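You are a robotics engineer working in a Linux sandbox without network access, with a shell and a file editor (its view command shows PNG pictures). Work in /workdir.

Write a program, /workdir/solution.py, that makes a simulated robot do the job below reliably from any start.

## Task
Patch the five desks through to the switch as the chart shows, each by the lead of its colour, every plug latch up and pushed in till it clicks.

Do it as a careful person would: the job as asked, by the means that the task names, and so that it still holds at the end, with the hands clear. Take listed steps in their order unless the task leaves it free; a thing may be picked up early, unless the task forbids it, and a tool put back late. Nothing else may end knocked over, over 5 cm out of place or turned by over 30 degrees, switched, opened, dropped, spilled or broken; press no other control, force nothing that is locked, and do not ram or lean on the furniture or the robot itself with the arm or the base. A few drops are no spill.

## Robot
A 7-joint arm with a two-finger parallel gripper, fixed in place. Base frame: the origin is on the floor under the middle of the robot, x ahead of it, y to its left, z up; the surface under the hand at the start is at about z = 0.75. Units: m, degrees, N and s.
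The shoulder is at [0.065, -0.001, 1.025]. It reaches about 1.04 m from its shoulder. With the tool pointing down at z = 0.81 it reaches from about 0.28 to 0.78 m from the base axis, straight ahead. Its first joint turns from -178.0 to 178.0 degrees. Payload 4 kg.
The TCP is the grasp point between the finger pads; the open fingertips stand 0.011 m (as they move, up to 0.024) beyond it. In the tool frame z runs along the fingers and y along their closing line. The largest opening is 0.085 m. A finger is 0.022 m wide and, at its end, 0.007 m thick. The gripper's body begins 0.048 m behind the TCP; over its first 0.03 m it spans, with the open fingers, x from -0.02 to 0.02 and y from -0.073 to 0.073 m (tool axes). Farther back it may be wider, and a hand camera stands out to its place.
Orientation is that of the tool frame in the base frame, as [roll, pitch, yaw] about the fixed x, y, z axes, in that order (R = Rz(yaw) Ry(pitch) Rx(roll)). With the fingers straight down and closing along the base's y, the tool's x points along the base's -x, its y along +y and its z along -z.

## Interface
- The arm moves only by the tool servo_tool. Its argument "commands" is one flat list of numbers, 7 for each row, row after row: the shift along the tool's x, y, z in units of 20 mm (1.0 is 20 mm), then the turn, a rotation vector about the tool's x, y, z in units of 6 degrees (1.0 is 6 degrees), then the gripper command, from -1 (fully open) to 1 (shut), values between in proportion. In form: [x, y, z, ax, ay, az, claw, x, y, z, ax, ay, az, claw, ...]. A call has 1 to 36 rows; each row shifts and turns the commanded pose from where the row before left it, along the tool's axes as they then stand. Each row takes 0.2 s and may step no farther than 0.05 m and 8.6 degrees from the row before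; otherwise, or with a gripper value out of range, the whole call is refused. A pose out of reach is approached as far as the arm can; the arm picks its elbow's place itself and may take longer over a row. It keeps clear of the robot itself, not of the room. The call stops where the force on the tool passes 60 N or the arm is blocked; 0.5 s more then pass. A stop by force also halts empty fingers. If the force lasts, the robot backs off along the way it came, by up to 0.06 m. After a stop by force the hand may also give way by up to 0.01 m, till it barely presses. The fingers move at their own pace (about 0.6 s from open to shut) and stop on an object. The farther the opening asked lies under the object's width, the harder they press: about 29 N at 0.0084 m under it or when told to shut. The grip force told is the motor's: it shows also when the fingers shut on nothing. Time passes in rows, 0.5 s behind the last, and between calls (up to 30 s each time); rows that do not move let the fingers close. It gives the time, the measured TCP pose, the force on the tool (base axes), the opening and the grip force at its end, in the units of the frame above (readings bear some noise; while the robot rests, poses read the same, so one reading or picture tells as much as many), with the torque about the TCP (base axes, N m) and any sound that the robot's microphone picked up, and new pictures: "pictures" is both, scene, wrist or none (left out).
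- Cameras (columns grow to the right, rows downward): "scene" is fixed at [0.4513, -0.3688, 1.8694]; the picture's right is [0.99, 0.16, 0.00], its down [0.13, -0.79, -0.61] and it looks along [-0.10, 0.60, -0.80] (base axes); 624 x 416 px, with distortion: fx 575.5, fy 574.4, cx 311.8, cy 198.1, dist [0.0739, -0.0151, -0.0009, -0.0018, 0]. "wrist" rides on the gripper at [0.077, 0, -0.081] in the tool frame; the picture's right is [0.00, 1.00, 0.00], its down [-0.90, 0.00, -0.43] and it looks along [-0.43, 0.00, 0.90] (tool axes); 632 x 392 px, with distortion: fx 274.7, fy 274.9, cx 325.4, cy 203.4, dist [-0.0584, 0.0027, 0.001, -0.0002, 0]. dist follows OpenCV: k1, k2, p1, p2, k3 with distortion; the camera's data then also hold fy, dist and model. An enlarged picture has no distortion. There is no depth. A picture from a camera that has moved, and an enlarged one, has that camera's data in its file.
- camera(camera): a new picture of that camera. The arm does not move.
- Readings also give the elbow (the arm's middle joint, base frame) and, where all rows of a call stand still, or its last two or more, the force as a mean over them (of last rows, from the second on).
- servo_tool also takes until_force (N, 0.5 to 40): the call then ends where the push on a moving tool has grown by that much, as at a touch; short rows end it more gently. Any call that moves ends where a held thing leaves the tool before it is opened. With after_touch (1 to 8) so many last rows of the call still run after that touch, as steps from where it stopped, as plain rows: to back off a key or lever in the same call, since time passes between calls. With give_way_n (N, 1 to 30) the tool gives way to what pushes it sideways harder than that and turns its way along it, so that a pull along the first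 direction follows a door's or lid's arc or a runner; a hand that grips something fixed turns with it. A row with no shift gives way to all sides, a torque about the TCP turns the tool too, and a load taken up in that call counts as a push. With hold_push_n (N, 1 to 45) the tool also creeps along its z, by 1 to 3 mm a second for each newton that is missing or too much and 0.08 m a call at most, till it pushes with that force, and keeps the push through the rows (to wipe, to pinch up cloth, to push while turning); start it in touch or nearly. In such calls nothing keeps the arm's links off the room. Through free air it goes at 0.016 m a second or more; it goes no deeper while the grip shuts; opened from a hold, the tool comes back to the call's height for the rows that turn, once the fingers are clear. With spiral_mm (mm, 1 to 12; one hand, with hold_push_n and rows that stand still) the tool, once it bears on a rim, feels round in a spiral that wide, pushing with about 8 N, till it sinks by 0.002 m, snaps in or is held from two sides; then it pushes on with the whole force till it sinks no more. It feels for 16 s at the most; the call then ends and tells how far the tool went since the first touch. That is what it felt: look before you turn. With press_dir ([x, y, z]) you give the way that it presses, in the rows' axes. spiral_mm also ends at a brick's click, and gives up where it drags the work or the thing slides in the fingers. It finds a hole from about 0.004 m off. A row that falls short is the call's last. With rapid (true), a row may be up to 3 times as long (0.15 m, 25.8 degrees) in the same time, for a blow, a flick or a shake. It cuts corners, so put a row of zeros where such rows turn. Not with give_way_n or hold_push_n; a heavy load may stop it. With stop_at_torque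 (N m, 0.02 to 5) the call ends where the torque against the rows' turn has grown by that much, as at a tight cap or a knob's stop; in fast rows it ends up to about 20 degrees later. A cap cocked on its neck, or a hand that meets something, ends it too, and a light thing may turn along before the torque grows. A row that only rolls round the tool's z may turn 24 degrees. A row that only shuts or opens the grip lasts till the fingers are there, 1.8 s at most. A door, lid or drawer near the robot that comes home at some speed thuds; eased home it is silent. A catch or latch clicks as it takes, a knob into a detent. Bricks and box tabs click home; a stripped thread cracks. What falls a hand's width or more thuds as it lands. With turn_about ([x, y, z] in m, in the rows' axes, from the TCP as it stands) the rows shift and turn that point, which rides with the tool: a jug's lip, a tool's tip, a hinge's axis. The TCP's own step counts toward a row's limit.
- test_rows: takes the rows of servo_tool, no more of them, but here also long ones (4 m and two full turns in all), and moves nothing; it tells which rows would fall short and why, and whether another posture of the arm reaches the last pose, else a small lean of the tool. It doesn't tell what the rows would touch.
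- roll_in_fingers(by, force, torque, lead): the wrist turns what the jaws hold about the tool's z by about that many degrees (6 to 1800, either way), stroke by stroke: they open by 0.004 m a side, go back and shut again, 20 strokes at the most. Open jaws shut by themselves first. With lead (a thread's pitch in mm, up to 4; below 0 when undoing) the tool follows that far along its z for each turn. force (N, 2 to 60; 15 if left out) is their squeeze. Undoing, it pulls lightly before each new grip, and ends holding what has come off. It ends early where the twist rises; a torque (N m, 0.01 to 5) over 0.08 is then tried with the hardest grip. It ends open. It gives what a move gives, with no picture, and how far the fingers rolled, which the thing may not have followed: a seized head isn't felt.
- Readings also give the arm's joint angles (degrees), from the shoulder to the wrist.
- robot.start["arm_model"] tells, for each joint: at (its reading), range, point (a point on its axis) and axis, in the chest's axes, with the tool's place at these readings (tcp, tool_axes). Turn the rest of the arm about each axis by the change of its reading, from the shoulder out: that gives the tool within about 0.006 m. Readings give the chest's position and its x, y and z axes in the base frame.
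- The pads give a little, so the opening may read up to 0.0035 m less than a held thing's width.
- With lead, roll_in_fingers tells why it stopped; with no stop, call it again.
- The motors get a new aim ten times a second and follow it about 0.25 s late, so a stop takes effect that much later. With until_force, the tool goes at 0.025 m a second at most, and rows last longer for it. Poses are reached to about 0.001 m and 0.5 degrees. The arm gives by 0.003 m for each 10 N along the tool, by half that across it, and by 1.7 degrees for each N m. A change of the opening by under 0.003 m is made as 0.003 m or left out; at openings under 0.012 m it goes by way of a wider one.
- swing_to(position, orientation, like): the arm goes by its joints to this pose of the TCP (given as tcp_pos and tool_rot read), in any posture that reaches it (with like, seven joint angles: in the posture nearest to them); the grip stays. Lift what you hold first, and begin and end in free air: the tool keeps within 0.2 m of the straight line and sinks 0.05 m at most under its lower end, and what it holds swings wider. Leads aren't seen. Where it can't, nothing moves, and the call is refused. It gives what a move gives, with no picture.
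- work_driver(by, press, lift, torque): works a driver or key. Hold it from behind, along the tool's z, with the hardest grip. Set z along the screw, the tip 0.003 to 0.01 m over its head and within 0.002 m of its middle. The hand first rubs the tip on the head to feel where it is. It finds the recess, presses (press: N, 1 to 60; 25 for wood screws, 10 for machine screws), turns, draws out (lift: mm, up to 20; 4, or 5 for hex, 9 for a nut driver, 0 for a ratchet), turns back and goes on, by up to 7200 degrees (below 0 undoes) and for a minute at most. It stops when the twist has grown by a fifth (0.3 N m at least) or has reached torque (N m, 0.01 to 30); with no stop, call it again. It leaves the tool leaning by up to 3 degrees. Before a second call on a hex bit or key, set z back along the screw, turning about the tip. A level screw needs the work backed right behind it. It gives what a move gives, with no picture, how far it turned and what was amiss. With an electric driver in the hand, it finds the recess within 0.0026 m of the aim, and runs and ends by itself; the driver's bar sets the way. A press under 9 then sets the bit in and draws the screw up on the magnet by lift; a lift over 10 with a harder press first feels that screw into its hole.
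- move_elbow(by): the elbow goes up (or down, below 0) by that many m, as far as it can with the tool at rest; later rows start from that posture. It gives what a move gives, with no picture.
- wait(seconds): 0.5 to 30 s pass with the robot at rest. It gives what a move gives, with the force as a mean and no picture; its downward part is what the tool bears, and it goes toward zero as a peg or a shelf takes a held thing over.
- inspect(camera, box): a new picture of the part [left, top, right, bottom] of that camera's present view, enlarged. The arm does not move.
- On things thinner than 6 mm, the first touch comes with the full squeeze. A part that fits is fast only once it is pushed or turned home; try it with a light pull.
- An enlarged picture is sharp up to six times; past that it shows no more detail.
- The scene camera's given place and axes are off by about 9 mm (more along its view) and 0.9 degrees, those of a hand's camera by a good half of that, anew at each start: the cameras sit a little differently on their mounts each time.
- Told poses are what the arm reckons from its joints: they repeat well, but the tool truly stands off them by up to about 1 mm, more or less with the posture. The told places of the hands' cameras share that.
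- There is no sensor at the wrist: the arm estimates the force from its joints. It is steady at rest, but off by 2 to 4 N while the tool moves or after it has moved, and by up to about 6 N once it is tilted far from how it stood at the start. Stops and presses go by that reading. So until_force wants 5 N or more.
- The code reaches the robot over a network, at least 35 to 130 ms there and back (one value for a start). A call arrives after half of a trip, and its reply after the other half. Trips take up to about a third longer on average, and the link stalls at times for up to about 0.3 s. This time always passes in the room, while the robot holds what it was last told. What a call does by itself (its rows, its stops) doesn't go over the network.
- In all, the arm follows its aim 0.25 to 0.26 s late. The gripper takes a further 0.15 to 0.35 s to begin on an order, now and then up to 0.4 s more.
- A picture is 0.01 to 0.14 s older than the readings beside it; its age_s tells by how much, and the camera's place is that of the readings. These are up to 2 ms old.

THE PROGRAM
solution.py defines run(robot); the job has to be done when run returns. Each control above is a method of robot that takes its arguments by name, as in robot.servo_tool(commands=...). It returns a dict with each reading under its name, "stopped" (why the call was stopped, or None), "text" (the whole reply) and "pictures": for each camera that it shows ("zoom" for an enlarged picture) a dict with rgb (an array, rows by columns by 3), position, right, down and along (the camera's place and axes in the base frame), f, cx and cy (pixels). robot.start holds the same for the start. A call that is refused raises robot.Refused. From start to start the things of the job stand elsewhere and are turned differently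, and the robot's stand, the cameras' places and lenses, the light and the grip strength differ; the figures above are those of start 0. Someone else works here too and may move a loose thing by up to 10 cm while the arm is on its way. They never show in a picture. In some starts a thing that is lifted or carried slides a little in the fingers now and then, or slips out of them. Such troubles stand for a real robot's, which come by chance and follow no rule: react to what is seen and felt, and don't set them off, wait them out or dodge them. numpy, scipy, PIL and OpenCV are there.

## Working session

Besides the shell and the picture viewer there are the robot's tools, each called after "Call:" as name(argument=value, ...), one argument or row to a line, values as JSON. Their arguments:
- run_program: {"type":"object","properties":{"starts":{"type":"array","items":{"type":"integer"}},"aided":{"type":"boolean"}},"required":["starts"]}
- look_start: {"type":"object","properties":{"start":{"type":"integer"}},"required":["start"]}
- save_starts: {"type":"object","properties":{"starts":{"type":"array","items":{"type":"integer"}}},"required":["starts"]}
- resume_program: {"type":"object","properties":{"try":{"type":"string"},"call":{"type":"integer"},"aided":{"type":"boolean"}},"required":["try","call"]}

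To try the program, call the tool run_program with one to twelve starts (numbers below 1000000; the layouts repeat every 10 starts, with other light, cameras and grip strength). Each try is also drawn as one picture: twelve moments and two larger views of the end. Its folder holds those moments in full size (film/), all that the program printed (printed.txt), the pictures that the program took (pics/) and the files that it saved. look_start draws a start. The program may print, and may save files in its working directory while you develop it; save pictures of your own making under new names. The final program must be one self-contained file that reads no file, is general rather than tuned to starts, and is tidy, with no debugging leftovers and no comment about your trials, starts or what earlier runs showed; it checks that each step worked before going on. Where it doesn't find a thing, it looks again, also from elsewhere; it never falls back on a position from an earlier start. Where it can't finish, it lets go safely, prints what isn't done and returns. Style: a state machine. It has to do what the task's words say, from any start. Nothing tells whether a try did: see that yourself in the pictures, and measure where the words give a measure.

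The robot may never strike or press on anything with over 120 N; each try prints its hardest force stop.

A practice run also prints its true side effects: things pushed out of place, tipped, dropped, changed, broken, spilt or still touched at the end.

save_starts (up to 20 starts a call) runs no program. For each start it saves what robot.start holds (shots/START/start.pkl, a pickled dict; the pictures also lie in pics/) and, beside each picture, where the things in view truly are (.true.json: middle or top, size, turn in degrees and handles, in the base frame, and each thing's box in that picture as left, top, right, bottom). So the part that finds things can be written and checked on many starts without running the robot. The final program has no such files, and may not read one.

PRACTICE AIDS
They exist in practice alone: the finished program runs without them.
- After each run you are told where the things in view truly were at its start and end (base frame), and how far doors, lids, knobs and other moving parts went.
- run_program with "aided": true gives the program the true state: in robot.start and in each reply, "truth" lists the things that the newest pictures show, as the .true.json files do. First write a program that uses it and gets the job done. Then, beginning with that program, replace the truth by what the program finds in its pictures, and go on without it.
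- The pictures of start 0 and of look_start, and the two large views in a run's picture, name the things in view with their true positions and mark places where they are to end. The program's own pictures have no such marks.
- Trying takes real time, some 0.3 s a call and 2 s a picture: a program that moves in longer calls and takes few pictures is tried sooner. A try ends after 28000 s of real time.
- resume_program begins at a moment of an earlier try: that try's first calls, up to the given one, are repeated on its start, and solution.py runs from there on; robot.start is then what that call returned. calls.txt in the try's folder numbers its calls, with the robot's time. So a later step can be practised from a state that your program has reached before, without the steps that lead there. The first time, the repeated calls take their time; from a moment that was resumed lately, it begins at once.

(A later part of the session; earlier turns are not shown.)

```bash
cd /workdir && sed -n 341,660p src/h_job.py
```

```text
                arm.line(back, step=10 * MM, rest=0)
        self.lying = "on its side" if on_its_side else None
        return State.LIFT

    def lead_through(self, stops, force=12):
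        """Carries the plug through points and headings.  False if its cable holds it back."""
        for to, heading in stops:
            self.arm.travel(to, heading, self.socket.lean, step=0.02, spin=6, until_force=force)
            if self.arm.stopped:
                return False
        return True

    def lift(self):
        """Lifts the plug, and looks for its latch if that didn't show on the table."""
        if not self.lead_through([(self.bench.above(self.arm.aim, HOVER), self.arm.heading)], 16) or self.arm.gap < BOOT[2]:
            return State.PUT_BACK
        if not self.latch_up and not self.lying:
            view = self.eye.shoot(self.in_hand().hull(10 * MM))
            leads = self.palette.classify(view)
            plug = fit_plug(view, leads, self.in_hand(), 2 * IN_FINGERS, reach=6 * MM)
            self.say("lifted", plug, latch_notch(view, leads, plug))
            if latch_notch(view, leads, plug) < 0.3 * MM:
                self.lying = "upside down"
        # A half-patched lead has no twist where it lies as it will in the end: its plug is turned there.
        return State.TURN_OVER if self.lying and not self.anchor(self.plug.lead) else State.CARRY

    def in_hand(self):
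        return Plug(self.plug.lead, self.arm.pos + self.arm.axes @ self.held[0], self.arm.axes @ self.held[1])

    def holds_plug(self):
        return abs(self.arm.gap - 2 * BOOT[1]) < 3 * MM

    def pose_at(self, depth):
        """The tool's pose that has the held plug square to the jack, its tip that deep in it."""
        box = self.socket.box
        axes = box.axes @ self.held[1].T
        return self.jack + box.axes[:, 0] * (depth - NOSE[0]) - axes @ self.held[0], axes

    def depth(self):
        return (self.in_hand().at(NOSE[0]) - self.jack) @ self.socket.box.axes[:, 0]

    def arch_from(self, anchor):
        """Points and headings that lift a half-patched lead off the table and lay it down from above."""
        arm, box = self.arm, self.socket.box
        ahead, left, _ = box.axes.T
        span = (self.jack - anchor) @ left
        side, lifted = np.sign(span), self.bench.above(arm.aim, 0.25) - anchor
        last = anchor + left * (span + side * 0.07) - ahead * 0.09 + UP * 0.09
        turn = arm.turn_to(last, box.heading + side * 45)
        return [(anchor + lifted * min(1, 0.85 * CABLE_LENGTH / np.linalg.norm(lifted)), arm.heading),
                (anchor + left * side * 0.1 - ahead * 0.15 + UP * 0.38, arm.heading + turn / 2), (last, arm.heading + turn)]

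    def carry(self):
        arm, socket, bench = self.arm, self.socket, self.bench
        self.jack, self.misses = socket.box.port(socket.index), 0
        pos, axes = self.pose_at(-STANDOFF)
        anchor = self.anchor(socket.lead)
        self.say("pinned", self.pinned and bool(anchor))
        if anchor and not self.pinned and not self.lead_through(self.arch_from(anchor.at(TAIL))):
            # The cable runs under another after all: go on low.
            arm.line(bench.above(arm.aim, max(HOVER, arm.aim[2] - bench.table - 0.15)))
        for rise in (40 * MM, -20 * MM, None):
            if self.lead_through([(bench.above(pos, HOVER), socket.box.heading)], 18):
                break
            self.say("held back", (arm.aim - bench.middle) @ bench.axes / MM, arm.force @ bench.axes)
            if rise is None or arm.gap < BOOT[2]:
                return State.PUT_BACK
            # Cables that bind on each other come free when they are slackened and drawn on another line.
            back = bench.above(arm.aim - unit((pos - arm.aim) * [1, 1, 0]) * 0.05 - bench.axes[:, 0] * 0.03, HOVER + rise)
            self.lead_through([(back, arm.heading)])
        if self.lying:
            return State.TURN_OVER
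        if arm.line(pos, axes, step=0.015, rest=2):
            self.say("carried", arm.force @ socket.box.axes, arm.gap)
            return State.ALIGN
        return self.snag(State.SET_DOWN)

    # Plugging it in.

    def align(self):
        """Measures the plug in the fingers and the jack in one picture."""
        arm, box = self.arm, self.socket.box
        guess = self.in_hand()
        frame = rectangle(self.jack, box.axes[:, 1] * 13 * MM, UP * 15 * MM)
        view = self.eye.shoot(np.vstack([guess.hull(4 * MM), frame]))
        leads = self.palette.classify(view)
        rough = fit_plug(view, leads, guess, 2 * IN_FINGERS, reach=6 * MM)
        nose = nose_tip(view, rough)
        plug = fit_plug(view, leads, guess, IN_FINGERS, nose=nose, start=rough)
        jack = locate_jack(view, box, self.socket.index)
        self.say("align", plug, (plug.pos - guess.pos) @ guess.axes / MM, nose is not None, jack is not None and (jack - self.jack) @ box.axes / MM, latch_notch(view, leads, plug))
        if plug.score < 0.25 or not self.holds_plug():
            return State.SET_DOWN
        pitch = Rotation.from_matrix(tool_axes(0) @ arm.axes.T @ plug.axes).as_rotvec(degrees=True)[1]
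        self.held = arm.axes.T @ (plug.pos - arm.pos), tool_axes(0, pitch).T
        self.sight = arm.axes.T @ unit(plug.at(NOSE[0]) - view.pos)
        if jack is not None:
            self.jack = jack
        if abs(pitch - self.socket.lean) > 17 or not hand_is_clear(self.plan, *self.pose_at(SEATED - 4 * MM), arm.gap, 0):
            return State.SET_DOWN
        return State.ENTER

    def enter(self):
        """Brings the nose into the jack's mouth."""
        arm, ahead = self.arm, self.socket.box.axes[:, 0]
        arm.heard = ""
        arm.line(*self.pose_at(-5 * MM), step=6 * MM)
        arm.touch(ahead * (SEATED + 8 * MM), 8)
        met = self.depth()
        self.say("met", met)
        if self.holds_plug() and met < 3 * MM:
            self.misses += 1
            if self.misses == 1 and -10 * MM < met < -1.2 * MM:
                # The picture gave the nose's line of sight; the touch tells how far along it the nose is.
                self.held = self.held[0] - self.sight * met / (arm.axes @ self.sight @ ahead), self.held[1]
                arm.line(arm.aim - ahead * 5 * MM, rest=0)
                return State.ENTER
            arm.press(ahead, 15, 10, spiral_mm=3)
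            self.say("spiral", self.depth())
            if self.depth() > 3 * MM:
                self.square_up()
        if self.holds_plug() and self.depth() > 2.5 * MM:
            return State.PUSH
        arm.line(*self.pose_at(-STANDOFF), step=8 * MM, rest=2)
        return State.ALIGN if self.misses < 4 and self.holds_plug() else State.SET_DOWN

    def square_up(self):
        """Feeling for the mouth leaves the plug askew: turns it square about its nose."""
        depth = self.depth()
        self.jack = self.in_hand().at(NOSE[0]) - self.socket.box.axes[:, 0] * depth
        self.arm.line(*self.pose_at(depth - 0.5 * MM))

    def push(self):
        """Presses harder and harder till the latch clicks, then once more to the stop."""
        arm, socket = self.arm, self.socket
        ahead = socket.box.axes[:, 0]
        for force in (17, 24, 31, 38, 45)[:5 if socket.pushes and not socket.clicked else 4]:
            arm.press(ahead, force, 9)
            self.say("pressed", force, self.depth(), arm.force @ socket.box.axes, arm.heard)
            if "snap" in arm.heard:
                arm.press(ahead, force, 5)
                break
        arm.relax(ahead)
        self.say("home", self.depth(), arm.force @ socket.box.axes)
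        socket.pushes += 1
        if not socket.clicked and "snap" not in arm.heard and socket.pushes >= MAX_PUSHES:
            if arm.line(*self.pose_at(-STANDOFF), step=4 * MM, until_force=20):
                socket.vacate()
                return State.SET_DOWN
        return State.RELEASE

    def release(self):
        arm, socket = self.arm, self.socket
        arm.open_to(OPEN)
        arm.line(arm.aim - socket.box.axes[:, 0] * 3 * MM + UP * 5 * MM, rest=0)
        socket.clicked |= "snap" in arm.heard
        self.withdraw(self.bench.above(arm.aim, HOVER), socket.box.heading, socket.lean)
        if self.judge(socket):
            return State.REGRIP
        if socket.filled:
            self.snags.clear()
        return State.CHOOSE

    def judge(self, socket):
        """Looks at the jack, up to three times, and notes whether it is done.  True if its plug
        wants another push."""
        seat = socket.seat()
        for side, turn in ((0, 0), (25 * MM, 15), (-25 * MM, -15)):
            self.withdraw(*self.overlook(seat.at(0, side), socket.box.heading + turn))
            view = self.eye.shoot(seat.hull(12 * MM))
            leads = self.palette.classify(view)
            paint_hull(leads, view.project(block(seat.pos, seat.axes, [NOSE[0] - SEATED, -0.03, 8 * MM], [0.06, 0.03, 0.03])), BARE)
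            plug = fit_plug(view, leads, seat, np.array([6 * MM, 1.5 * MM, 0.3 * MM, 0.02, 0.03, 0.05]), reach=5 * MM)
            self.say("seat", plug, (plug.pos - seat.pos) @ seat.axes / MM, latch_notch(view, leads, plug))
            if plug.score > 0.35:
                break
        else:
            socket.vacate()
            return False
        self.socket, self.plug = socket, plug
        short = (seat.pos - plug.pos) @ seat.axes[:, 0]
        socket.clicked &= short < UNLATCHED
        if socket.clicked:
            socket.filled = short < socket.play
            socket.play = max(PLAY, short + 0.8 * MM) if socket.filled else UNLATCHED
        else:
            socket.filled = short < 0.8 * MM and socket.pushes > 1 and latch_notch(view, leads, plug) > 0.6 * MM
        return not socket.filled

    def regrip(self):
        """Takes hold of a plug that sits in its jack, but not home."""
        arm, socket, plug = self.arm, self.socket, self.plug
        pos = plug.at(-5 * MM, 0, -4 * MM) - tool_axes(socket.box.heading, socket.lean)[:, 2] * TIP
        arm.heard = ""
        arm.travel(self.bench.above(pos, HOVER), socket.box.heading, socket.lean)
        if arm.line(pos, step=10 * MM, until_force=8):
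            arm.open_to(0)
        if self.holds_plug():
            self.held = arm.axes.T @ (plug.pos - arm.pos), tool_axes(0, socket.lean).T
            self.jack = socket.box.port(socket.index)
            return State.PUSH
        socket.pushes += 1
        if socket.pushes <= MAX_PUSHES:
            return State.RELEASE
        arm.open_to(OPEN)
        return State.CHOOSE

    # Getting at plugs that lie badly.

    def tow(self):
        """Draws a plug that the fingers can't get at into the open by its cable."""
        arm = self.arm
        tow = plan_tow(self.plan, self.plug, self.others, skip=self.failures(self.plug) // 2 * 3)
        self.say("tow", tow and ((tow[0].pos - self.bench.middle) @ self.bench.axes / MM, ("PULL", "SWING")[len(tow[1]) - 2], (tow[1][-1][0] - self.bench.middle) @ self.bench.axes / MM, round(tow[1][-1][1] - tow[0].heading)))
        if tow is None:
            return self.snag(State.CHOOSE)
        grasp, path = tow
        arm.rise_to(self.bench.table + HOVER)
        arm.travel(self.bench.above(grasp.pos, HOVER), grasp.heading)
        height = self.come_down(grasp)
        if abs(height) < 5.5 * MM:
            arm.line(arm.aim + UP * 0.6 * MM, rest=0)
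            arm.open_to(0)
            self.say("touched", height, "shut", arm.gap)
            if 0.4 < arm.gap / CABLE_WIDTH < 1.7:
                for to, heading in path:
                    if not arm.travel(to, heading, step=10 * MM, spin=6, until_force=9):
                        break
                if hand_is_clear(self.plan, self.bench.above(arm.aim, TIP), arm.aim_axes, grasp.gap):
                    arm.touch(self.bench.above(arm.aim, TIP - 5 * MM) - arm.aim)
            arm.open_to(grasp.gap)
        return self.snag(State.CHOOSE)

    def free_place(self, near, headings, fronts):
        """The clear bit of table for the held plug that is nearest to a point, and a heading for it.
        `fronts` are the millimetres that it may lie in front of the boxes."""
        bench, anchor = self.bench, self.anchor(self.plug.lead)
        image = np.where(self.plan.leads == self.plug.lead, 0, clutter(self.plan, self.others))
        places = (bench.spot(0, (near - bench.middle) @ bench.axes[:, 1], BOOT[2])
                  + patch(-np.array(fronts), range(-126, 127, 14)) @ bench.axes.T)
        edge = brink(bench, self.chosen)

        def cost(pos, heading):
            if anchor:
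                risk = 20 * (np.linalg.norm(pos - anchor.pos) > 0.8 * CABLE_LENGTH)
            else:
                # A lead that hangs over the edge mustn't be paid out any farther.
                risk = edge is not None and max(0, np.linalg.norm(self.chosen.pos - edge) + 0.05 - np.linalg.norm(pos - edge)) / (5 * MM)
            return crowding(self.plan, image, pos, heading) + np.linalg.norm((pos - near)[:2]) / 0.08 + risk

        return min(product(places, headings), key=lambda place: cost(*place))

    def lay_down(self, pos, heading, roll=0.0):
        arm, height = self.arm, HOVER - 10 * MM
        arm.rise_to(self.bench.table + height)
        arm.travel(self.bench.above(pos, height), heading, arm.lean, step=0.02, spin=6, until_force=12)
        if arm.stopped:
            roll = 0
        axes = rolled_axes(arm.heading, arm.lean, roll)
        arm.line(arm.aim + (arm.aim_axes - axes) @ self.held[0], axes, until_force=15)
        arm.touch(-UP * (arm.aim[2] - self.bench.table))

    def set_down(self):
        """Lays the held plug on a free bit of table."""
        if self.arm.gap > 3 * MM:
            self.lay_down(*self.free_place(self.arm.aim, self.arm.heading + np.array([0, -30, 30]), range(90, 190, 14)))
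        return State.LET_GO

    def put_back(self):
        """Takes a plug whose cable is caught back to where it lay."""
        if self.arm.gap > 3 * MM:
            self.lay_down(self.grasp.pos, self.grasp.heading)
        return self.snag(State.LET_GO)

    def let_go(self):
        if self.faults <= MAX_FAULTS + 1:
            self.arm.open_to(OPEN)
        if self.faults > MAX_FAULTS:
            return State.RETIRE
        return State.CHOOSE if self.sockets else State.SURVEY

    def turn_over(self):
        """Lays the held plug down on an edge, so that it tips onto its next side.  If it sprang
        back last time, that is the other edge."""
        arm, lead = self.arm, self.plug.lead
        lying, roll, repeats = self.turnings.get(lead, (None, 60, 0))
        if lying == self.lying:
            roll, repeats = -roll, repeats + 1
        self.turnings[lead] = self.lying, roll, repeats
        self.lay_down(*self.free_place(arm.aim, self.bench.heading + np.array([0, -20, 20]), (130, 145, 160)), roll)
        arm.open_to(OPEN + 6 * MM)
        arm.line(arm.aim - arm.aim_axes[:, 2] * 30 * MM, step=6 * MM, until_force=11)
        arm.line(self.bench.above(arm.aim, HOVER), until_force=11)
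        return self.snag(State.CHOOSE) if repeats > 1 else State.CHOOSE

    # Finishing.

    def check(self):
        """A last look at every plug, as later work may have loosened one."""
        self.stand_back()
        for socket in sorted(self.sockets, key=lambda s: bearing(s.seat().pos)):
            if socket.filled and self.judge(socket) and self.rounds <= MAX_ROUNDS:
                return State.REGRIP
        done = all(socket.filled for socket in self.sockets)
        return State.RETIRE if done or self.rounds > MAX_ROUNDS else State.CHOOSE

    def retire(self):
        if self.sockets:
            self.stand_back()
        return State.DONE

    def say(self, *what):
        pass


def run(robot):
    Job(robot).run()
```

```bash
cd /workdir && cat src/f_plug.py; cat src/c_cam.py
```

```text
BARE, HIDDEN = -1, -2
LINK = 4 * MM


class Palette:
    """Tells the leads apart by the hues that the chart gives them."""

    def __init__(self, white, hues):
        self.white, self.hues = white, np.array(hues)

    def classify(self, view):
        """For each pixel the lead that it shows, or BARE."""
        hue, saturation, chroma = colour_of(cv2.GaussianBlur(view.rgb, (0, 0), 0.7), self.white)
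        off = np.abs(wrap(hue[..., None] - self.hues))
        lead = off.argmin(2)
        # Green is the palest lead, and shadows tend to blue.
        least = np.where(np.abs(self.hues - 140) < 40, 0.2, 0.3)[lead]
        vivid = (off.min(2) < 30) & (saturation > least) & (chroma > 0.07)
        leads = np.full(lead.shape, BARE, np.int16)
        for k in range(len(self.hues)):
            own = np.where(vivid & (lead == k), chroma, 0)
            leads[own > 0.48 * cv2.dilate(own, np.ones((7, 7)))] = k
        return leads


def paint_hull(image, pixels, value):
    hull = cv2.convexHull(np.clip(pixels, -5000, 5000).round().astype(np.int32))
    cv2.fillConvexPoly(image, hull, value)


def block(middle, axes, low, high):
    """The eight corners of a cuboid that is given in local coordinates."""
    return middle + np.array([[x, y, z] for x in (low[0], high[0]) for y in (low[1], high[1])
                              for z in (low[2], high[2])]) @ axes.T


def patch(xs, ys):
    """A level grid of points, given in millimetres."""
    return np.stack(np.meshgrid(xs, ys, [0.0], indexing="ij"), -1).reshape(-1, 3) * MM


@dataclass(eq=False)
class Plug:
    lead: int
    pos: np.ndarray
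    axes: np.ndarray
    score: float = 0.0
    cable: np.ndarray = None
    unseen: float = 0.0

    @property
    def heading(self):
        return bearing(self.axes[:, 0])

    def at(self, x, y=0.0, z=0.0):
        return self.pos + self.axes @ [x, y, z]

    def hull(self, margin=0.0):
        return block(self.pos, self.axes, np.array([TAIL, -BOOT[1], -BOOT[2]]) - margin,
                     np.array([NOSE[0], BOOT[1], BOOT[2]]) + margin)


class Plan:
    """The table from above: which lead lies where."""

    def __init__(self, views, palette, bench, seated, middle, axes, reach, cell):
        self.bench, self.seated = bench, seated
        self.middle, self.axes, self.cell = bench.above(middle, 7 * MM), axes, cell
        xs, ys = (np.arange(-r, r, cell) for r in reach)
        self.corner = np.array([xs[0], ys[0]])
        points = grid(self.middle, axes[:, 0], xs, axes[:, 1], ys)
        self.leads = np.full(points.shape[:2], HIDDEN, np.int16)
        for view in views:
            leads = palette.classify(view)
            for solid in [box.corners() for box in bench.boxes] + [plug.hull(1.5 * MM) for plug in seated]:
                paint_hull(leads, view.project(solid), HIDDEN)
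            pixels = view.project(points).astype(np.float32)
            seen = cv2.remap(leads, pixels[..., 0], pixels[..., 1], cv2.INTER_NEAREST, borderValue=HIDDEN)
            self.leads = np.where(self.leads == HIDDEN, seen, self.leads)
        behind = (points - bench.middle) @ bench.axes[:, 0] > BOX_DEPTH
        self.leads[behind] = self.leads[[0, -1]] = self.leads[:, [0, -1]] = HIDDEN
        # Where two colours meet, they blend into specks of a third.
        self.solid = np.where(self.leads >= 0, BARE, self.leads)
        for lead in range(LEADS):
            parts, _ = ndimage.label(self.leads == lead)
            self.solid[(parts > 0) & (np.bincount(parts.ravel())[parts] * cell ** 2 > 50 * MM ** 2)] = lead

    def cells(self, points):
        return ((np.asarray(points) - self.middle) @ self.axes[:, :2] - self.corner) / self.cell

    def points(self, rows_and_columns):
        return self.middle + (self.corner + rows_and_columns[..., ::-1] * self.cell) @ self.axes[:, :2].T

    def lookup(self, points, image=None):
        image = self.leads if image is None else image
        column, row = np.moveaxis(np.round(self.cells(points)).astype(int), -1, 0)
        return image[np.clip(row, 0, image.shape[0] - 1), np.clip(column, 0, image.shape[1] - 1)]

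    def mask(self, chosen, blur):
        return cv2.GaussianBlur(np.float32(chosen), (0, 0), blur / self.cell)

    def search(self, lead):
        """The plugs of one lead: a coloured boot, its tail behind, and no colour beside or ahead."""
        def share(xs, ys, image):
            return np.array([self.lookup(spots[:, None] + patch(xs, ys) @ level_axes(heading).T, image).mean(1)
                             for heading in headings])

        own = self.mask(self.leads == lead, 0.9 * MM)
        maybe = own + 0.5 * self.mask((self.leads != lead) & (self.leads >= 0), 0.9 * MM)
        size, stride = round(11 * MM / self.cell), round(1.5 * MM / self.cell)
        likely = (cv2.blur(maybe, (size, size)) > 0.62) & (cv2.blur(own, (2 * size, 2 * size)) > 0.2)
        spots, headings = self.points(np.argwhere(likely[::stride, ::stride]) * stride), np.arange(0, 360, 5)
        if not len(spots):
            return []
        flanks = np.sort([0.5 * share((-9, -3, 3, 9), [side * 10], own) + 0.3 * share((-19, -23), [side * 6.5], own)
                          for side in (1, -1)], axis=0)
        scores = (share(range(-10, 11, 4), (-5.5, -2, 2, 5.5), maybe) + 0.4 * share(range(-30, -13, 3), (-1, 1), maybe)
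                  - 0.5 * share((15.5, 19, 23, 27), (-4, 0, 4), own) - 0.8 * flanks[0] - 0.2 * flanks[1]) / 1.4
        plugs = []
        while scores.max() > 0.58:
            turn, spot = np.unravel_index(scores.argmax(), scores.shape)
            plugs.append(Plug(lead, spots[spot] - UP * MM, level_axes(headings[turn]), scores.max()))
            local = (spots - spots[spot]) @ plugs[-1].axes
            scores[:, (np.abs(local[:, 0]) < 24 * MM) & (np.abs(local[:, 1]) < 10 * MM)] = 0
        return plugs

    def trace(self, lead, start, heading=None):
        """The course of a cable from a point on it, followed under others, up to a boot or as far as it shows."""
        own, filled = self.mask(self.leads == lead, 1.5 * MM), self.mask(self.leads != BARE, 1.5 * MM)
        gain = 1.3 * np.clip(2 * own - 0.6, 0, 1) + 1.1 * filled - 1.3
        boots = ndimage.distance_transform_edt(ndimage.distance_transform_edt(own > 0.5) * self.cell < 6.2 * MM) * self.cell < 5 * MM
        start, turns = np.append(start[:2], self.middle[2]), np.radians([-24, -13, -6, 0, 6, 13, 24])
        if heading is None:
            paths, angles = np.tile(start, (18, 1, 1)), np.radians(np.arange(0, 360, 20))
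        else:
            paths = (start + np.outer(np.arange(-3, 4) * MM, level_axes(heading)[:, 1]))[:, None]
            angles = np.full(len(paths), math.radians(heading))
        scores, in_boot, best_score, best = np.zeros(len(paths)), np.zeros(len(paths)), 0, paths[3]
        for n in range(round(1.08 * CABLE_LENGTH / LINK)):
            parent = np.repeat(np.arange(len(paths)), len(turns))
            turn = np.tile(turns, len(paths))
            angles = angles[parent] + turn
            ends = paths[parent, -1] + LINK * np.column_stack([np.cos(angles), np.sin(angles), 0 * angles])
            in_boot = in_boot[parent] + ((in_boot[parent] > 0) | self.lookup(ends, boots) & (n > 6))
            scores = scores[parent] + self.lookup(ends, gain) - np.where(in_boot, 30, 3) * turn ** 2 - 100 * (in_boot > 6)
            order = np.argsort(-scores)
            kinds = np.column_stack([ends[order, :2] / (2 * MM), angles[order] / 0.2]).round()
            keep = order[np.sort(np.unique(kinds, axis=0, return_index=True)[1])[:120]]
            paths = np.concatenate([paths[parent[keep]], ends[keep, None]], 1)
            angles, scores, in_boot = angles[keep], scores[keep], in_boot[keep]
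            if scores[0] > best_score:
                best_score, best = scores[0], paths[0]
            if scores[0] < best_score - 25:
                break
            if n > 12:
                column, row = self.cells(paths[0, -12]).round().astype(int)
                spent = gain[max(row - 3, 0):max(row + 4, 0), max(column - 3, 0):max(column + 4, 0)]
                spent[:] = np.minimum(spent, -0.2)
        return best

    def whole_course(self, lead):
        """The course of a cable, traced both ways from its longest piece."""
        parts, count = ndimage.label(self.leads == lead)
        if not count:
            return []
        windows = ndimage.find_objects(parts)
        cells = np.argwhere(parts == 1 + max(range(count), key=lambda k: sum(side.stop - side.start for side in windows[k])))
        half = self.trace(lead, self.points(cells[len(cells) // 2]))
        return half if len(half) < 13 else np.vstack([half[:-10:-1], self.trace(lead, half[-10], bearing(half[-13] - half[-9]))])

    def loose_plugs(self, lead):
        """The free ends of a lead, each with the course of its cable.  An end that doesn't look
        like a plug, as under other cables or over the table's edge, has the score zero."""
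        def end_of(course, unseen):
            way = unit(course[-6] - course[-11])
            near = [p for p in plugs if np.linalg.norm(p.pos[:2] - course[-2, :2]) < 25 * MM and p.axes[:, 0] @ way > 0.5
                    and np.linalg.norm(course[-20:] - p.at(TAIL), axis=1).min() < 6 * MM]
            plug = near[0] if near else Plug(lead, self.bench.above(course[-3], BOOT[2]), level_axes(bearing(way)))
            tail = np.linalg.norm(course[-20:] - plug.at(TAIL), axis=1)[::-1].argmin()
            return Plug(lead, plug.pos, plug.axes, plug.score, course[::-1][tail:], 0 if near else max(unseen, 0))

        plugs = self.search(lead)
        ends = [plug for plug in self.seated if plug.lead == lead]
        seated = len(ends)
        for plug in plugs:
            if plug.score > 0.74 and len(ends) < 2:
                plug.cable = self.trace(lead, plug.at(TAIL), plug.heading + 180)
                if len(plug.cable) > 12 or plug.score > 0.85:
                    ends.append(plug)
        if len(ends) < 2:
            course = self.trace(lead, ends[0].at(TAIL), ends[0].heading + 180) if ends else []
            whole = self.whole_course(lead) if len(course) * LINK < 0.85 * CABLE_LENGTH else []
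            if len(whole) > len(course) + 10:
                backward = ends and np.linalg.norm(whole[-1] - ends[0].pos) < np.linalg.norm(whole[0] - ends[0].pos)
                course = whole[::-1] if backward else whole
            if len(course) > 24:
                unseen = (CABLE_LENGTH - len(course) * LINK) / (2 - len(ends))
                ends += [end_of(way, unseen) for way in (course, course[::-1])[:2 - len(ends)]]
        return ends[seated:]

    def on_top(self, plug, length=CABLE_LENGTH):
        """The leads whose colour shows on the plug or on that length of its cable, and HIDDEN if part of it can't be seen."""
        cable = plug.cable[:round(length / LINK) + 1]
        points = cable[:-1, None] + np.diff(cable, axis=0)[:, None] * np.arange(0, 1, MM / LINK)[:, None]
        leads = self.lookup(np.vstack([points.reshape(-1, 3), plug.pos + patch(range(-22, 31), [0]) @ plug.axes.T]), self.solid)
        return {lead for lead in (HIDDEN, *range(LEADS)) if lead != plug.lead and (leads == lead).sum() > 2}

    def touching(self, lead):
        near = cv2.dilate(np.uint8(self.solid == lead), np.ones((round(9 * MM / self.cell),) * 2))
        return set(np.unique(self.solid[near > 0]).tolist())


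def boot_shapes():
    """Points on the skin of the boot, of its tail and of the first bit of cable: three convex parts."""
    radius = 1.5 * MM
    ball = np.array([unit(np.array(v) - 1.0) for v in np.ndindex(3, 3, 3) if v != (1, 1, 1)]) * radius
    boot = (block(np.zeros(3), np.eye(3), radius - BOOT, BOOT - radius)[:, None] + ball).reshape(-1, 3)
    turn = np.linspace(0, 2 * np.pi, 16, endpoint=False)

    def ring(x, r):
        return np.column_stack([np.full(16, x), r * np.cos(turn), r * np.sin(turn)])

    return [boot, np.vstack([ring(-BOOT[0], 4.8 * MM), ring(TAIL, 3.2 * MM)]),
            np.vstack([ring(TAIL, 2.3 * MM), ring(TAIL - 12 * MM, 2.3 * MM)])]


BOOT_SHAPES = boot_shapes()


def outside(pixels, shape):
    """How far the pixels lie outside the convex hull of the shape; below zero inside."""
    hull = shape[cv2.convexHull(shape.astype(np.float32), returnPoints=False)[:, 0]]
    edge = np.roll(hull, -1, 0) - hull
    normal = edge[:, ::-1] * [1, -1] / np.linalg.norm(edge, axis=1, keepdims=True)
    return (pixels @ normal.T - (hull * normal).sum(1)).max(1)


def fit_plug(view, leads, guess, spread, reach=2.5 * MM, nose=None, start=None):
    """Fits the plug's outline to that of its colour in the picture.  `spread` is how far the guess
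    may be off (three shifts, three turns, in its own axes); `nose` may give the pixel of the middle
    of its tip's upper edge.  The score is the share of the boot's outline that the picture bears out."""
    def posed(x):
        return Plug(guess.lead, guess.at(*x[:3]), guess.axes @ Rotation.from_rotvec(x[3:6]).as_matrix())

    def distances(x, pixels):
        plug = posed(x)
        return np.min([outside(pixels, view.project(plug.pos + s @ plug.axes.T)) for s in BOOT_SHAPES], 0) * pixel + x[6]

    def residuals(x, pixels, limit):
        misses = np.tanh(distances(x, pixels) / limit) * limit / (0.2 * MM) * math.sqrt(pixel / (8 * MM))
        parts = [misses, x[:6] / spread, [x[6] / (0.3 * MM)]]
        if nose is not None:
            parts.append((view.project(posed(x).at(NOSE[0], 0, NOSE[2])) - nose) * pixel / (0.07 * MM))
        return np.concatenate(parts)

    own = np.uint8(leads == guess.lead)
    outlines, _ = cv2.findContours(cv2.morphologyEx(own, cv2.MORPH_CLOSE, np.ones((3, 3))), cv2.RETR_LIST, cv2.CHAIN_APPROX_NONE)
    if not outlines:
        return Plug(guess.lead, guess.pos, guess.axes)
    rim = np.concatenate(outlines)[:, 0]
    foreign = cv2.dilate(np.uint8((leads >= 0) & (leads != guess.lead)), np.ones((5, 5)))
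    rim = rim[(foreign[rim[:, 1], rim[:, 0]] == 0) & (rim > 0).all(1) & (rim < np.array(own.shape[::-1]) - 1).all(1)].astype(float)
    pixel = (guess.pos - view.pos) @ view.axes[:, 2] / view.f
    x = np.zeros(7)
    if start is not None:
        x[:6] = *((start.pos - guess.pos) @ guess.axes), *Rotation.from_matrix(guess.axes.T @ start.axes).as_rotvec()
    for limit in (reach, reach / 2, 0.6 * MM):
        near = rim[np.abs(distances(x, rim)) < 1.5 * limit]
        x = least_squares(residuals, x, args=(near, limit), x_scale=[MM, MM, MM, 0.05, 0.05, 0.05, MM], max_nfev=12).x
    plug = posed(x)
    outline = cv2.convexHull(view.project(plug.pos + BOOT_SHAPES[0] @ plug.axes.T).astype(np.float32))
    on_boot = np.abs(outside(rim, outline[:, 0].astype(float)) * pixel + x[6]) < 0.5 * MM
    plug.score = on_boot.sum() / cv2.arcLength(outline, True)
    return plug


def latch_notch(view, leads, plug):
    """How deep the grey latch reaches into the boot's colour, seen from above."""
    xs, ys = np.arange(6, 16, 0.1) * MM, np.array([-4.5, -4, -3.5, -1, 0, 1, 3.5, 4, 4.5]) * MM
    own = view.sample(grid(plug.at(0, 0, BOOT[2]), plug.axes[:, 0], xs, plug.axes[:, 1], ys), np.float32(leads == plug.lead))
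    front = np.array([xs[np.nonzero(row > 0.5)[0][-1]] if row.max() > 0.5 else xs[0] for row in own])
    left, middle, right = np.median(front.reshape(3, 3), 1)
    return min(left, right) - middle


def nose_tip(view, plug):
    """The middle of the tip's upper edge in the picture, where it stands out against a dark box."""
    grey = view.rgb.mean(2)
    top, (ahead, left, _) = plug.at(0, 0, NOSE[2]), plug.axes.T
    steps, inside = np.arange(-3.5, 3.5, 0.05) * MM, np.arange(-4.5, 4.6, 0.5) * MM
    profile = view.sample(grid(top, ahead, NOSE[0] + steps, left, inside), grey).mean(0)
    if profile[:20].mean() < 1.4 * profile.min():
        return None
    tip = NOSE[0] + edge_between(ndimage.gaussian_filter1d(profile, 2), steps)
    steps, inside = np.arange(-1.2, 1.2, 0.03) * MM, tip - np.arange(1, 4, 0.25) * MM
    corners = []
    for side in (left, -left):
        profile = view.sample(grid(top, side, NOSE[1] + steps, ahead, inside), grey).mean(0)
        corners.append(top + ahead * tip + side * (NOSE[1] + edge_between(ndimage.gaussian_filter1d(profile, 2), steps)))
    return view.project(np.mean(corners, 0))


def locate_jack(view, box, index):
    """The middle of the jack's opening in this picture, or None if it isn't there to be seen."""
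    def pattern(y, z):
        frame = (np.abs(y) < FRAME_SIZE[0] / 2) & (np.abs(z + JACK_HEIGHT - FRAME_HEIGHT) < FRAME_SIZE[1] / 2)
        opening = (np.abs(y) < 6.55 * MM) & (np.abs(z) < 4.55 * MM)
        notch = (np.abs(y) < 2.85 * MM) & (np.abs(z - 6.6 * MM) < 1.3 * MM)
        return cv2.GaussianBlur(np.float32(frame & ~opening & ~notch), (0, 0), 1.5)

    cell, play = 0.1 * MM, 40
    ys, zs = np.arange(-75 - play, 76 + play) * cell, np.arange(-20 - play, 119 + play) * cell
    seen = view.sample(grid(box.port(index), box.axes[:, 1], ys, UP, zs), np.log(view.rgb.mean(2) + 8))
    likeness = cv2.matchTemplate(seen, pattern(*np.meshgrid(ys[play:-play], zs[play:-play])), cv2.TM_CCOEFF_NORMED)
    _, best, _, (column, row) = cv2.minMaxLoc(likeness)
    return box.port(index) + (box.axes[:, 1] * (column - play) + UP * (row - play)) * cell if best > 0.6 else None


class View:
    """An undistorted picture with its camera; `mount` corrects the camera's told place."""

    def __init__(self, picture, mount):
        self.picture = picture
        self.rgb = np.asarray(picture["rgb"], np.float32)
        told = np.column_stack([picture["right"], picture["down"], picture["along"]])
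        self.told = np.array(picture["position"], float), told
        self.f, self.centre = picture["f"], np.array([picture["cx"], picture["cy"]])
        self.remount(mount)

    def remount(self, mount):
        pos, axes = self.told
        self.pos, self.axes = pos + axes @ mount[:3], axes @ Rotation.from_rotvec(mount[3:]).as_matrix()

    def project(self, points):
        local = (np.asarray(points) - self.pos) @ self.axes
        return self.centre + self.f * local[..., :2] / np.maximum(local[..., 2:], 1e-3)

    def shows(self, points, margin=0):
        pixels = self.project(points)
        return ((pixels >= margin) & (pixels <= np.array(self.rgb.shape[1::-1]) - 1 - margin)).all(-1)

    def rays(self, pixels):
        flat = (np.asarray(pixels, float) - self.centre) / self.f
        return np.concatenate([flat, np.ones_like(flat[..., :1])], -1) @ self.axes.T

    def on_level(self, pixels, z):
        rays = self.rays(pixels)
        return self.pos + rays * (z - self.pos[2]) / np.minimum(rays[..., 2:], -1e-3)

    def sample(self, points, image=None):
        """The picture's values at a grid of points; zero where they lie outside it."""
        pixels = self.project(points).astype(np.float32)
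        return cv2.remap(self.rgb if image is None else image, pixels[..., 0], pixels[..., 1], cv2.INTER_LINEAR)


def grid(origin, across, xs, down, ys):
    return origin + np.asarray(xs)[None, :, None] * across + np.asarray(ys)[:, None, None] * down


class Eye:
    """The wrist camera."""

    def __init__(self, robot, arm):
        self.robot, self.arm = robot, arm
        self.mount = np.zeros(6)
        first = robot.start["pictures"]["wrist"]
        told = View(first, self.mount)
        self.offset, self.turn = arm.axes.T @ (told.pos - arm.pos), arm.axes.T @ told.axes
        self.f, self.centre, self.k1 = told.f, told.centre, first.get("dist", [0])[0]
        self.size = np.array(told.rgb.shape[1::-1])

    def shoot(self, points=None, margin=6):
        """A picture, enlarged to just hold the points."""
        corner, span = np.zeros(2), self.size
        if points is not None:
            pos, axes = self.arm.pos + self.arm.axes @ self.offset, self.arm.axes @ self.turn
            local = (np.reshape(points, (-1, 3)) - pos) @ axes - self.mount[:3]
            local = local @ Rotation.from_rotvec(self.mount[3:]).as_matrix()
            flat = np.clip(local[:, :2] / np.maximum(local[:, 2:], 1e-3), -1.4, 1.4)
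            pixels = self.centre + self.f * flat * (1 + self.k1 * (flat ** 2).sum(1, keepdims=True))
            low, high = pixels.min(0) - margin, pixels.max(0) + margin
            span = self.size * np.clip(((high - low) / self.size).max(), 1 / 6, 1)
            corner = np.clip((low + high - span) / 2, 0, self.size - span)
        reply = self.robot.inspect(camera="wrist", box=[int(v) for v in (*corner, *(corner + span))])
        return View(reply["pictures"]["zoom"], self.mount)

    def stance(self, point, heading, lean, distance, slant=15.0):
        """The hand's place, heading and lean that have the camera `distance` from the point, seeing
        it `slant` degrees ahead of the fingers' line."""
        sight = tool_axes(heading, lean + slant)[:, 2]
        return point - sight * distance - tool_axes(heading, lean) @ self.offset, heading, lean

    def face(self, *stance):
        self.arm.travel(*self.stance(*stance))
```

```bash
cd /workdir && cat dev/lib.py dev/t7.py dev/t17.py dev/mk.py dev/hook.py dev/trace.py dev/b.sh; grep -n "class Bench" -A48 src/d_box.py; ls tmp/ov | head -50; ls runs | tail -30
```

```text
import glob,pickle,sys,time,json
sys.path.insert(0,'/workdir/dev')
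from mont import mont
for f in sorted(glob.glob('/workdir/src/*.py')): exec(compile(open(f).read(),f,'exec'))
def log(run):
    out=[]
    for name in sorted(glob.glob(f'/workdir/runs/{run}/log*.pkl')):
        f=open(name,'rb')
        while True:
            try: out.append(pickle.load(f))
            except Exception: break
    return out
def pics(run):
    L=log(run);out=[];last=None
    for n,name,k,tag,rep in L:
        if 'tcp_pos' in rep:last=rep
        for c,p in (rep.get('pictures') or {}).items(): out.append(dict(n=n,tag=tag,pic=p,rep=last,truth=rep.get('truth')))
    return out
def cal(run):
    d=pickle.load(open(f'/workdir/runs/{run}/cal.pkl','rb'));return d[0],[Box(*x) for x in d[1]]
def bgr(a): return np.clip(a,0,255).astype(np.uint8)[:,:,::-1].copy()
COL=[(0,200,230),(200,80,20),(30,30,200),(60,160,40),(0,120,255)]
def draw_plan(pl,plugs=()):
    im=np.full(pl.leads.shape+(3,),200,np.uint8);im[pl.leads==HIDDEN]=60
    for k in range(5):im[pl.leads==k]=COL[k]
    for p in plugs:
        q=pl.cells([p.at(x,y) for x,y in((-BOOT[0],-BOOT[1]),(BOOT[0],-BOOT[1]),(NOSE[0],0),(BOOT[0],BOOT[1]),(-BOOT[0],BOOT[1]))])
        cv2.polylines(im,[q.round().astype(np.int32)],True,(0,0,0))
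    im=np.ascontiguousarray(im.transpose(1,0,2)[::-1,::-1])
    return im
def draw_plug(im,v,p,col=(0,255,255)):
    for s in BOOT_SHAPES+[block(np.zeros(3),np.eye(3),[BOOT[0],-NOSE[1],NOSE[2]],NOSE)]:
        h=cv2.convexHull(v.project(p.pos+s@p.axes.T).astype(np.float32))
        cv2.polylines(im,[(h*16).astype(np.int32)],True,col,1,cv2.LINE_AA,4)
    return im
def cal(run):
    d=pickle.load(open(f'/workdir/runs/{run}/cal.pkl','rb'));return d[0],[Box(*x) for x in d[1]],(Palette(d[2],d[3]) if len(d)>2 else None)
def tagged(im,t):
    im=im.copy();cv2.putText(im,str(t),(4,22),0,0.8,(0,0,0),4);cv2.putText(im,str(t),(4,22),0,0.8,(0,255,255),2);return im
def states(run):
    out=[];f=open(f'/workdir/runs/{run}/states.pkl','rb')
    while True:
        try: out.append(pickle.load(f))
        except Exception: return out
def rot(rep): return Rotation.from_euler('xyz',rep['tool_rot'],degrees=True).as_matrix()
np.set_printoptions(precision=2,suppress=True,linewidth=200)
def load_ov(name):
    d=pickle.load(open(f'/workdir/tmp/ov/{name}.pkl','rb'));B=[Box(*b) for b in d['B']];pal=Palette(*d['pal'])
    socks=[Socket(l,B[b],k,'',f) for l,b,k,f,_ in d['socks']];vs=[View(p,d['m']) for p in d['pics']]
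    bench=Bench(B);bench.survey_table(vs[-1])
    side=round(((vs[-1].pos-bench.middle)@bench.axes)[1]/0.15)*0.15
    pl=Plan(vs,pal,bench,[s.seat() for s in socks if s.filled],bench.spot(-0.15,side),bench.axes,(0.24,0.55),MM)
    T={k:[t for t in d['truth'] or [] if t['name']==colour_name(pal.hues[k])+' plug' and t['centre'][2]<0.777] for k in range(5)}
    return pl,socks,T,vs
def top(vs,B,half=0.45):
    mid=(B[0].foot+B[1].foot)/2;A=B[0].axes
    g=grid(mid+UP*0.007,-A[:,1],np.arange(-half,half,0.001),-A[:,0],np.arange(-0.04,0.36,0.001));im=np.zeros(g.shape,np.float32)
    for v in vs[::-1]:
        ok=v.shows(g);im[ok]=v.sample(g)[ok]
    return bgr(im*1.2),lambda p:np.stack([half*1e3-(np.asarray(p)-mid)@A[:,1]*1e3,40-(np.asarray(p)-mid)@A[:,0]*1e3],-1)
def mark(im,px,p,col=(255,0,255)):
    cv2.polylines(im,[px([p.at(x,y) for x,y in((-BOOT[0],-BOOT[1]),(BOOT[0],-BOOT[1]),(NOSE[0],0),(BOOT[0],BOOT[1]),(-BOOT[0],BOOT[1]))]).round().astype(np.int32)],True,col)
    if p.cable is not None and len(p.cable): cv2.polylines(im,[px(p.cable).round().astype(np.int32)],False,(255,255,255))
exec(open('/workdir/dev/lib.py').read())
import os
ims=[]
for r in sys.argv[1:]:
    name=r if os.path.exists(f'/workdir/tmp/ov/{r}.pkl') else sorted(os.path.basename(f)[:-4] for f in glob.glob(f'/workdir/tmp/ov/{r}_*.pkl'))[0]
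    pl,socks,T,vs=load_ov(name);t0=time.process_time()
    j=Job.__new__(Job);j.plan=pl;j.bench=pl.bench;j.sockets=socks;j.snags=[];j.tries=Counter();j.over=[set() for _ in range(5)];j.rounds=0;j.searches=0;out=[];j.say=lambda *w:out.append(w)
    j.overview=lambda:pl;st=j.choose();t1=time.process_time()
    g=plan_grasp(pl,j.plug,j.others,0)
    tow=plan_tow(pl,j.plug,j.others);t2=time.process_time()
    print(name,out,st.name,'pinned',j.pinned,g and (g.gap,g.run_up),f'{t1-t0:.1f} {t2-t1:.1f}')
    im,px=top(vs,pl.bench.boxes);mark(im,px,j.plug);cv2.circle(im,tuple(px(j.socket.seat().pos).astype(int)),8,(255,0,255),2)
    if tow: cv2.polylines(im,[px([p for p,h in tow[1]]).astype(np.int32)],False,(255,0,255) if len(tow[1])==3 else (0,0,0),2)
    ims.append(tagged(im,name[9:]))
mont(ims,3,600,267)
# rectified overviews: RUN:k (k-th overview, negative from the end) ...
exec(open('/workdir/dev/lib.py').read())
ims=[]
for a in sys.argv[1:]:
    run,ks=a.split(':');P=pics(run);m,B,pal=cal(run)
    sel=[p for p in P if p['tag'] in('CHOOSE','RETIRE','CHECK','SORT') and p['pic']['f']<300]
    mid=(B[0].foot+B[1].foot)/2;A=B[0].axes
    g=grid(mid+UP*0.007,-A[:,1],np.arange(-0.66,0.66,0.0016),-A[:,0],np.arange(-0.05,0.40,0.0016))
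    r=np.linalg.norm((g-SHOULDER)[...,:2],axis=-1)
    for k in ks.split(','):
        p=sel[int(k)] if abs(int(k))<20 else min(sel,key=lambda p:abs(p['n']-int(k)));im=bgr(View(p['pic'],m).sample(g)*1.25);im[np.abs(r-0.705)<0.001]=(255,0,255)
        ims.append(tagged(im,f"{run[-2:]}:{p['n']}"))
mont(ims,2,825,282)
# caches the overviews of runs (views, seated, truth) in tmp/ov/
exec(open('/workdir/dev/lib.py').read())
import os
os.makedirs('/workdir/tmp/ov',exist_ok=True)
for run in sys.argv[1:]:
    P=pics(run);m,B,pal=cal(run);S=states(run)
    for i,p in enumerate(P):
        if p['tag']=='CHOOSE' and p['pic']['f']<300:
            st=[s for s in S if s[0]<p['n']][-1]
            j=i
            while P[j-1]['tag']=='CHOOSE' and P[j-1]['pic']['f']>=300 and P[j-1]['n']>st[0]: j-=1
            pickle.dump(dict(pics=[q['pic'] for q in P[j:i+1]],m=m,B=[(b.foot,b.heading) for b in B],pal=(pal.white,pal.hues),socks=st[3],truth=p['truth']),open(f'/workdir/tmp/ov/{run}_{p["n"]:03d}.pkl','wb'))


# ---------------------------------------------------------------- development only
import pickle, time
_notes = None
def note(*w):
    global _notes
    if _notes is None: _notes = open('notes.txt', 'w')
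    print(*w, file=_notes, flush=True)
class Spy:
    def __init__(s, robot):
        s._r = robot; s.start = robot.start; s.Refused = robot.Refused; s.n = 0; s.truth = robot.start.get('truth'); s.last = robot.start; s.tag=''; s.part = 0; s.log = open('log00.pkl', 'wb')
    def __getattr__(s, name):
        def call(**k):
            rep = getattr(s._r, name)(**k); s.n += 1
            if 'tcp_pos' in rep: s.last = rep
            if rep.get('pictures') and 'truth' in rep: s.truth = rep['truth']
            if s.log.tell() > 25e6: s.part += 1; s.log = open(f'log{s.part:02d}.pkl', 'wb')
            pickle.dump((s.n, name, k, s.tag, {a: b for a, b in rep.items() if a != 'text'}), s.log); s.log.flush()
            if rep['stopped'] and 'as much as was asked' not in rep['stopped']: note(f'   [{s.n}] STOP', rep['stopped'][:110])
            if rep.get('heard') and rep['heard'] != 'snap': note(f'   [{s.n}] heard', rep['heard'], rep.get('contact_force'))
            if any(a.startswith('out of reach') for a in rep): note(f'   [{s.n}] SHORT', [str(b)[:90] for a, b in rep.items() if a.startswith('out of reach')])
            return rep
        return call
np.set_printoptions(precision=4, suppress=True, linewidth=200)
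def _fmt(x):
    if isinstance(x, Plug):
        r = Rotation.from_matrix(x.axes).as_euler('ZYX', degrees=True)
        return f'P{x.lead}({x.pos[0]:.4f},{x.pos[1]:.4f},{x.pos[2]:.4f} y{r[0]:.1f} p{r[1]:.1f} r{r[2]:.1f} s{x.score:.2f})'
    if isinstance(x, Grasp): return f'G(gap{x.gap*1e3:.0f} roll{np.degrees(np.arcsin(x.axes[2,1])):.0f} run{x.run_up*1e3:.0f})'
    if isinstance(x, tuple): return ' '.join(_fmt(y) for y in x)
    if isinstance(x, np.ndarray): return str(np.round(x, 1 if np.abs(x).max() > 0.9 else 4))
    if isinstance(x, (float, np.floating)): return f'{x:.4f}'
    return str(x).replace('\n', '')
class Dev(Job):
    def say(s, *w): note('   ', f'[{s.robot.n}]', *[_fmt(x) for x in w])
    def recover(s, state, trouble):
        import traceback; note('    EXC', traceback.format_exc().strip().split('\n')[-1]); open('exc.txt', 'a').write(traceback.format_exc())
        return Job.recover(s, state, trouble)
    def step(s, state):
        s.robot.tag = state.name
        pickle.dump((s.robot.n, state.name, {k: (dict(v.__dict__) if isinstance(v, Plug) else v) for k, v in s.__dict__.items() if k in ('plug', 'held', 'jack')},
                     [(k.lead, s.boxes.index(k.box), k.index, k.filled, k is getattr(s, 'socket', None)) for k in s.sockets]), s.states); s.states.flush()
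        new = Job.step(s, state)
        if state is State.PICK: note(f'[{s.robot.n}] t={s.robot.last["time_s"]:.0f}', new.name, s.socket.name, _fmt(s.plug))
        if state is State.READ and new is State.CHOOSE:
            pickle.dump((s.eye.mount, [(b.foot, b.heading) for b in s.boxes], s.palette.white, s.palette.hues, s.bench.depth), open('cal.pkl', 'wb'))
        if state in (State.INSPECT, State.ALIGN) and s.robot.truth:
            ref = s.plug if state is State.INSPECT else s.in_hand()
            c = [t for t in s.robot.truth if 'plug' in t['name'] and t['name'].split()[0] == colour_name(s.palette.hues[ref.lead])]
            if c:
                t = min(c, key=lambda t: np.linalg.norm(t['centre'] - ref.pos))
                note('        truth-est', np.round((t['centre'] - ref.at(3.9e-3)) @ ref.axes * 1e3, 1), 'yaw', round(wrap(t['yaw'] + 90 - ref.heading), 1), 'tilt', t['tilt'], 'q', np.round(s.arm.joints).astype(int))
        if new.value != state.value + 1 and state not in (State.CHOOSE, State.PICK, State.TOW) and not (state is State.RELEASE and s.socket.filled) : note(f'    [{s.robot.n}] {state.name} -> {new.name}')
        return new
def run(robot):
    j = Dev(Spy(robot)); j.states = open('states.pkl', 'wb'); j.run(); note('time', j.robot.last['time_s'], 'calls', j.robot.n, 'rounds', j.rounds)
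#!/bin/bash
cd /workdir; python3 dev/brief.py "$@" | sed 's/\[STOP stopped in row [0-9]*: it sank[^]]*\]//g; s/([0-9.,-]*) //; s/G(22 r-\?0 u0) //; s/ |n0\.[0-9]* k/ k/;s/ p-\?[0-2]\.[0-9] x-\?0\.[0-9] z-\?0\.[0-9]//; s/ 24\.5\]/]/g; s/ 42\.5\]/]/g; s/ g1[34]\.[0-9]//; s/\( S-\?[0-9.]*k[0-9.]*\((s[0-9.]*)\)\?\)\{3,\}/ CHECKS/; s/ \[SHORT [^]]*\]\]\?/ SHORT/g; s/ |a0\.[0-9]*\( p-\?[0-4]\.[0-9] x-\?[01]\.[0-9] z-\?[01]\.[0-9]\)\? k-\?[0-9.]*\( NONOSE\)\? m-\?[0-9]*\( *sp[0-9]*\)\? P17\( P24\)\?\( P31\)\?! S-\?0\.[0-9]k[0-9.]*\((s[0-9.]*)\)\?/ OK/; s/ h-\?[01] / /; s/ s0\.[89][0-9] / /; s/ k\(1\.[4-9]\|2\.[0-9]\) / /; s/ ERR[^]]*\] y[-0-9.]* t\([0-9]*\)/ t\1/g; s/ >CHOOSE//; s/ INS / /; s/ >LET_GO//' | cut -c1-${W:-150} | awk '{ if ($0 ~ /^[0-9]+ [a-z]+>[0-9]+ -?[0-9]+ (LOW )?OK$/) printf "%s %s%s; ", $1, $2, ($4=="LOW"?" L":""); else print }'
82:class Bench:
83-    """The left and the right box, and the depth of the table in front of them."""
84-    boxes: list
85-    depth: float = 0.3
86-
87-    def __post_init__(self):
88-        self.middle = (self.boxes[0].foot + self.boxes[1].foot) / 2
89-        self.table, self.heading, self.axes = self.middle[2], self.boxes[0].heading, self.boxes[0].axes
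90-
91-    def spot(self, ahead, left=0.0, up=0.0):
92-        return self.middle + self.axes @ [ahead, left, up]
93-
94-    def above(self, point, height):
95-        return np.append(point[:2], self.table + height)
96-
97-    def room(self, point):
98-        return min(box.distance(point) for box in self.boxes)
99-
100-    def to_edge(self, points):
101-        """How far the points lie inside the table's front edge."""
102-        return (points - self.middle) @ self.axes[:, 0] + self.depth
103-
104-    def survey_table(self, view):
105-        """Notes where the table ends in front.  Returns its colour, which serves as the neutral one."""
106-        fronts = np.arange(0.05, 0.45, 2 * MM)
107-        points = grid(self.middle, self.axes[:, 1], np.arange(-0.3, 0.3, 5 * MM), -self.axes[:, 0], fronts)
108-        colours = ndimage.median_filter(np.median(view.sample(points), 1), (9, 1))
109-        steps = np.abs(np.log((colours[3:] + 8) / (colours[:-3] + 8))).max(1)
110-        self.depth = fronts[np.argmax((steps > 0.2) & (fronts[:-3] > 0.2) | (fronts[:-3] > 0.43)) + 2]
111-        return np.median(colours[fronts < 0.25], 0)
112-
113-
114-def find_boxes(view):
115-    """Rows of six labels at the height of a box's lid."""
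116-    spots = []
117-    for quad in bright_quads(view):
118-        corners = view.on_level(quad, TABLE_Z + BOX_HEIGHT)
119-        sides = np.sort(np.linalg.norm(corners - np.roll(corners, 1, 0), axis=1))
120-        fits = np.abs(sides / np.repeat(LABEL_SIZE[::-1], 2) - 1).max() < 0.25
121-        if fits and all(np.linalg.norm(corners.mean(0) - s) > 10 * MM for s in spots):
122-            spots.append(corners.mean(0))
123-    boxes = []
124-    for a in spots:
125-        for b in spots:
126-            if abs(np.linalg.norm(b - a) / (PITCH * (PORTS - 1)) - 1) > 0.08 or np.cross(b - a, a)[2] < 0:
127-                continue
128-            gaps = np.linalg.norm(np.linspace(a, b, PORTS)[:, None] - np.array(spots), axis=2).min(1)
129-            if (gaps < 5 * MM).sum() >= PORTS - 1:
130-                heading = bearing(b - a) + 90
012_start0_028.pkl
012_start0_093.pkl
012_start0_122.pkl
012_start0_147.pkl
012_start0_177.pkl
012_start0_208.pkl
012_start0_238.pkl
012_start0_245.pkl
012_start0_261.pkl
012_start0_288.pkl
012_start0_306.pkl
012_start0_317.pkl
012_start0_333.pkl
012_start0_347.pkl
012_start0_368.pkl
012_start0_381.pkl
012_start0_397.pkl
012_start0_425.pkl
012_start0_450.pkl
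012_start1_026.pkl
012_start1_052.pkl
012_start1_080.pkl
012_start1_105.pkl
012_start1_150.pkl
012_start1_168.pkl
012_start1_184.pkl
012_start1_199.pkl
012_start1_231.pkl
012_start1_262.pkl
012_start1_289.pkl
012_start1_321.pkl
012_start1_339.pkl
012_start1_366.pkl
012_start1_382.pkl
012_start1_397.pkl
012_start1_409.pkl
012_start1_427.pkl
012_start1_444.pkl
012_start1_462.pkl
012_start1_480.pkl
012_start1_497.pkl
012_start1_514.pkl
012_start1_531.pkl
012_start1_546.pkl
012_start1_563.pkl
012_start1_580.pkl
012_start2_028.pkl
012_start2_046.pkl
012_start2_072.pkl
012_start2_079.pkl
016_start59
016_start61
016_start62
017_start70
017_start71
017_start72
017_start73
017_start74
017_start75
017_start76
017_start77
017_start78
017_start79
017_start81
017_start82
018_start75
019_start82
020_start82
021_start88
021_start89
021_start90
021_start91
021_start92
021_start93
021_start94
021_start95
021_start96
021_start97
021_start98
021_start99
```

```bash
cd /workdir && python3 dev/t17.py 021_start90:0 021_start91:0 021_start92:0 021_start93:0 021_start94:0 021_start95:0 021_start96:0 021_start97:0 021_start98:0 021_start99:0 && df -h /workdir | tail -1
```

```text
/dev/vda        252G   11G   71G  13% /
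```

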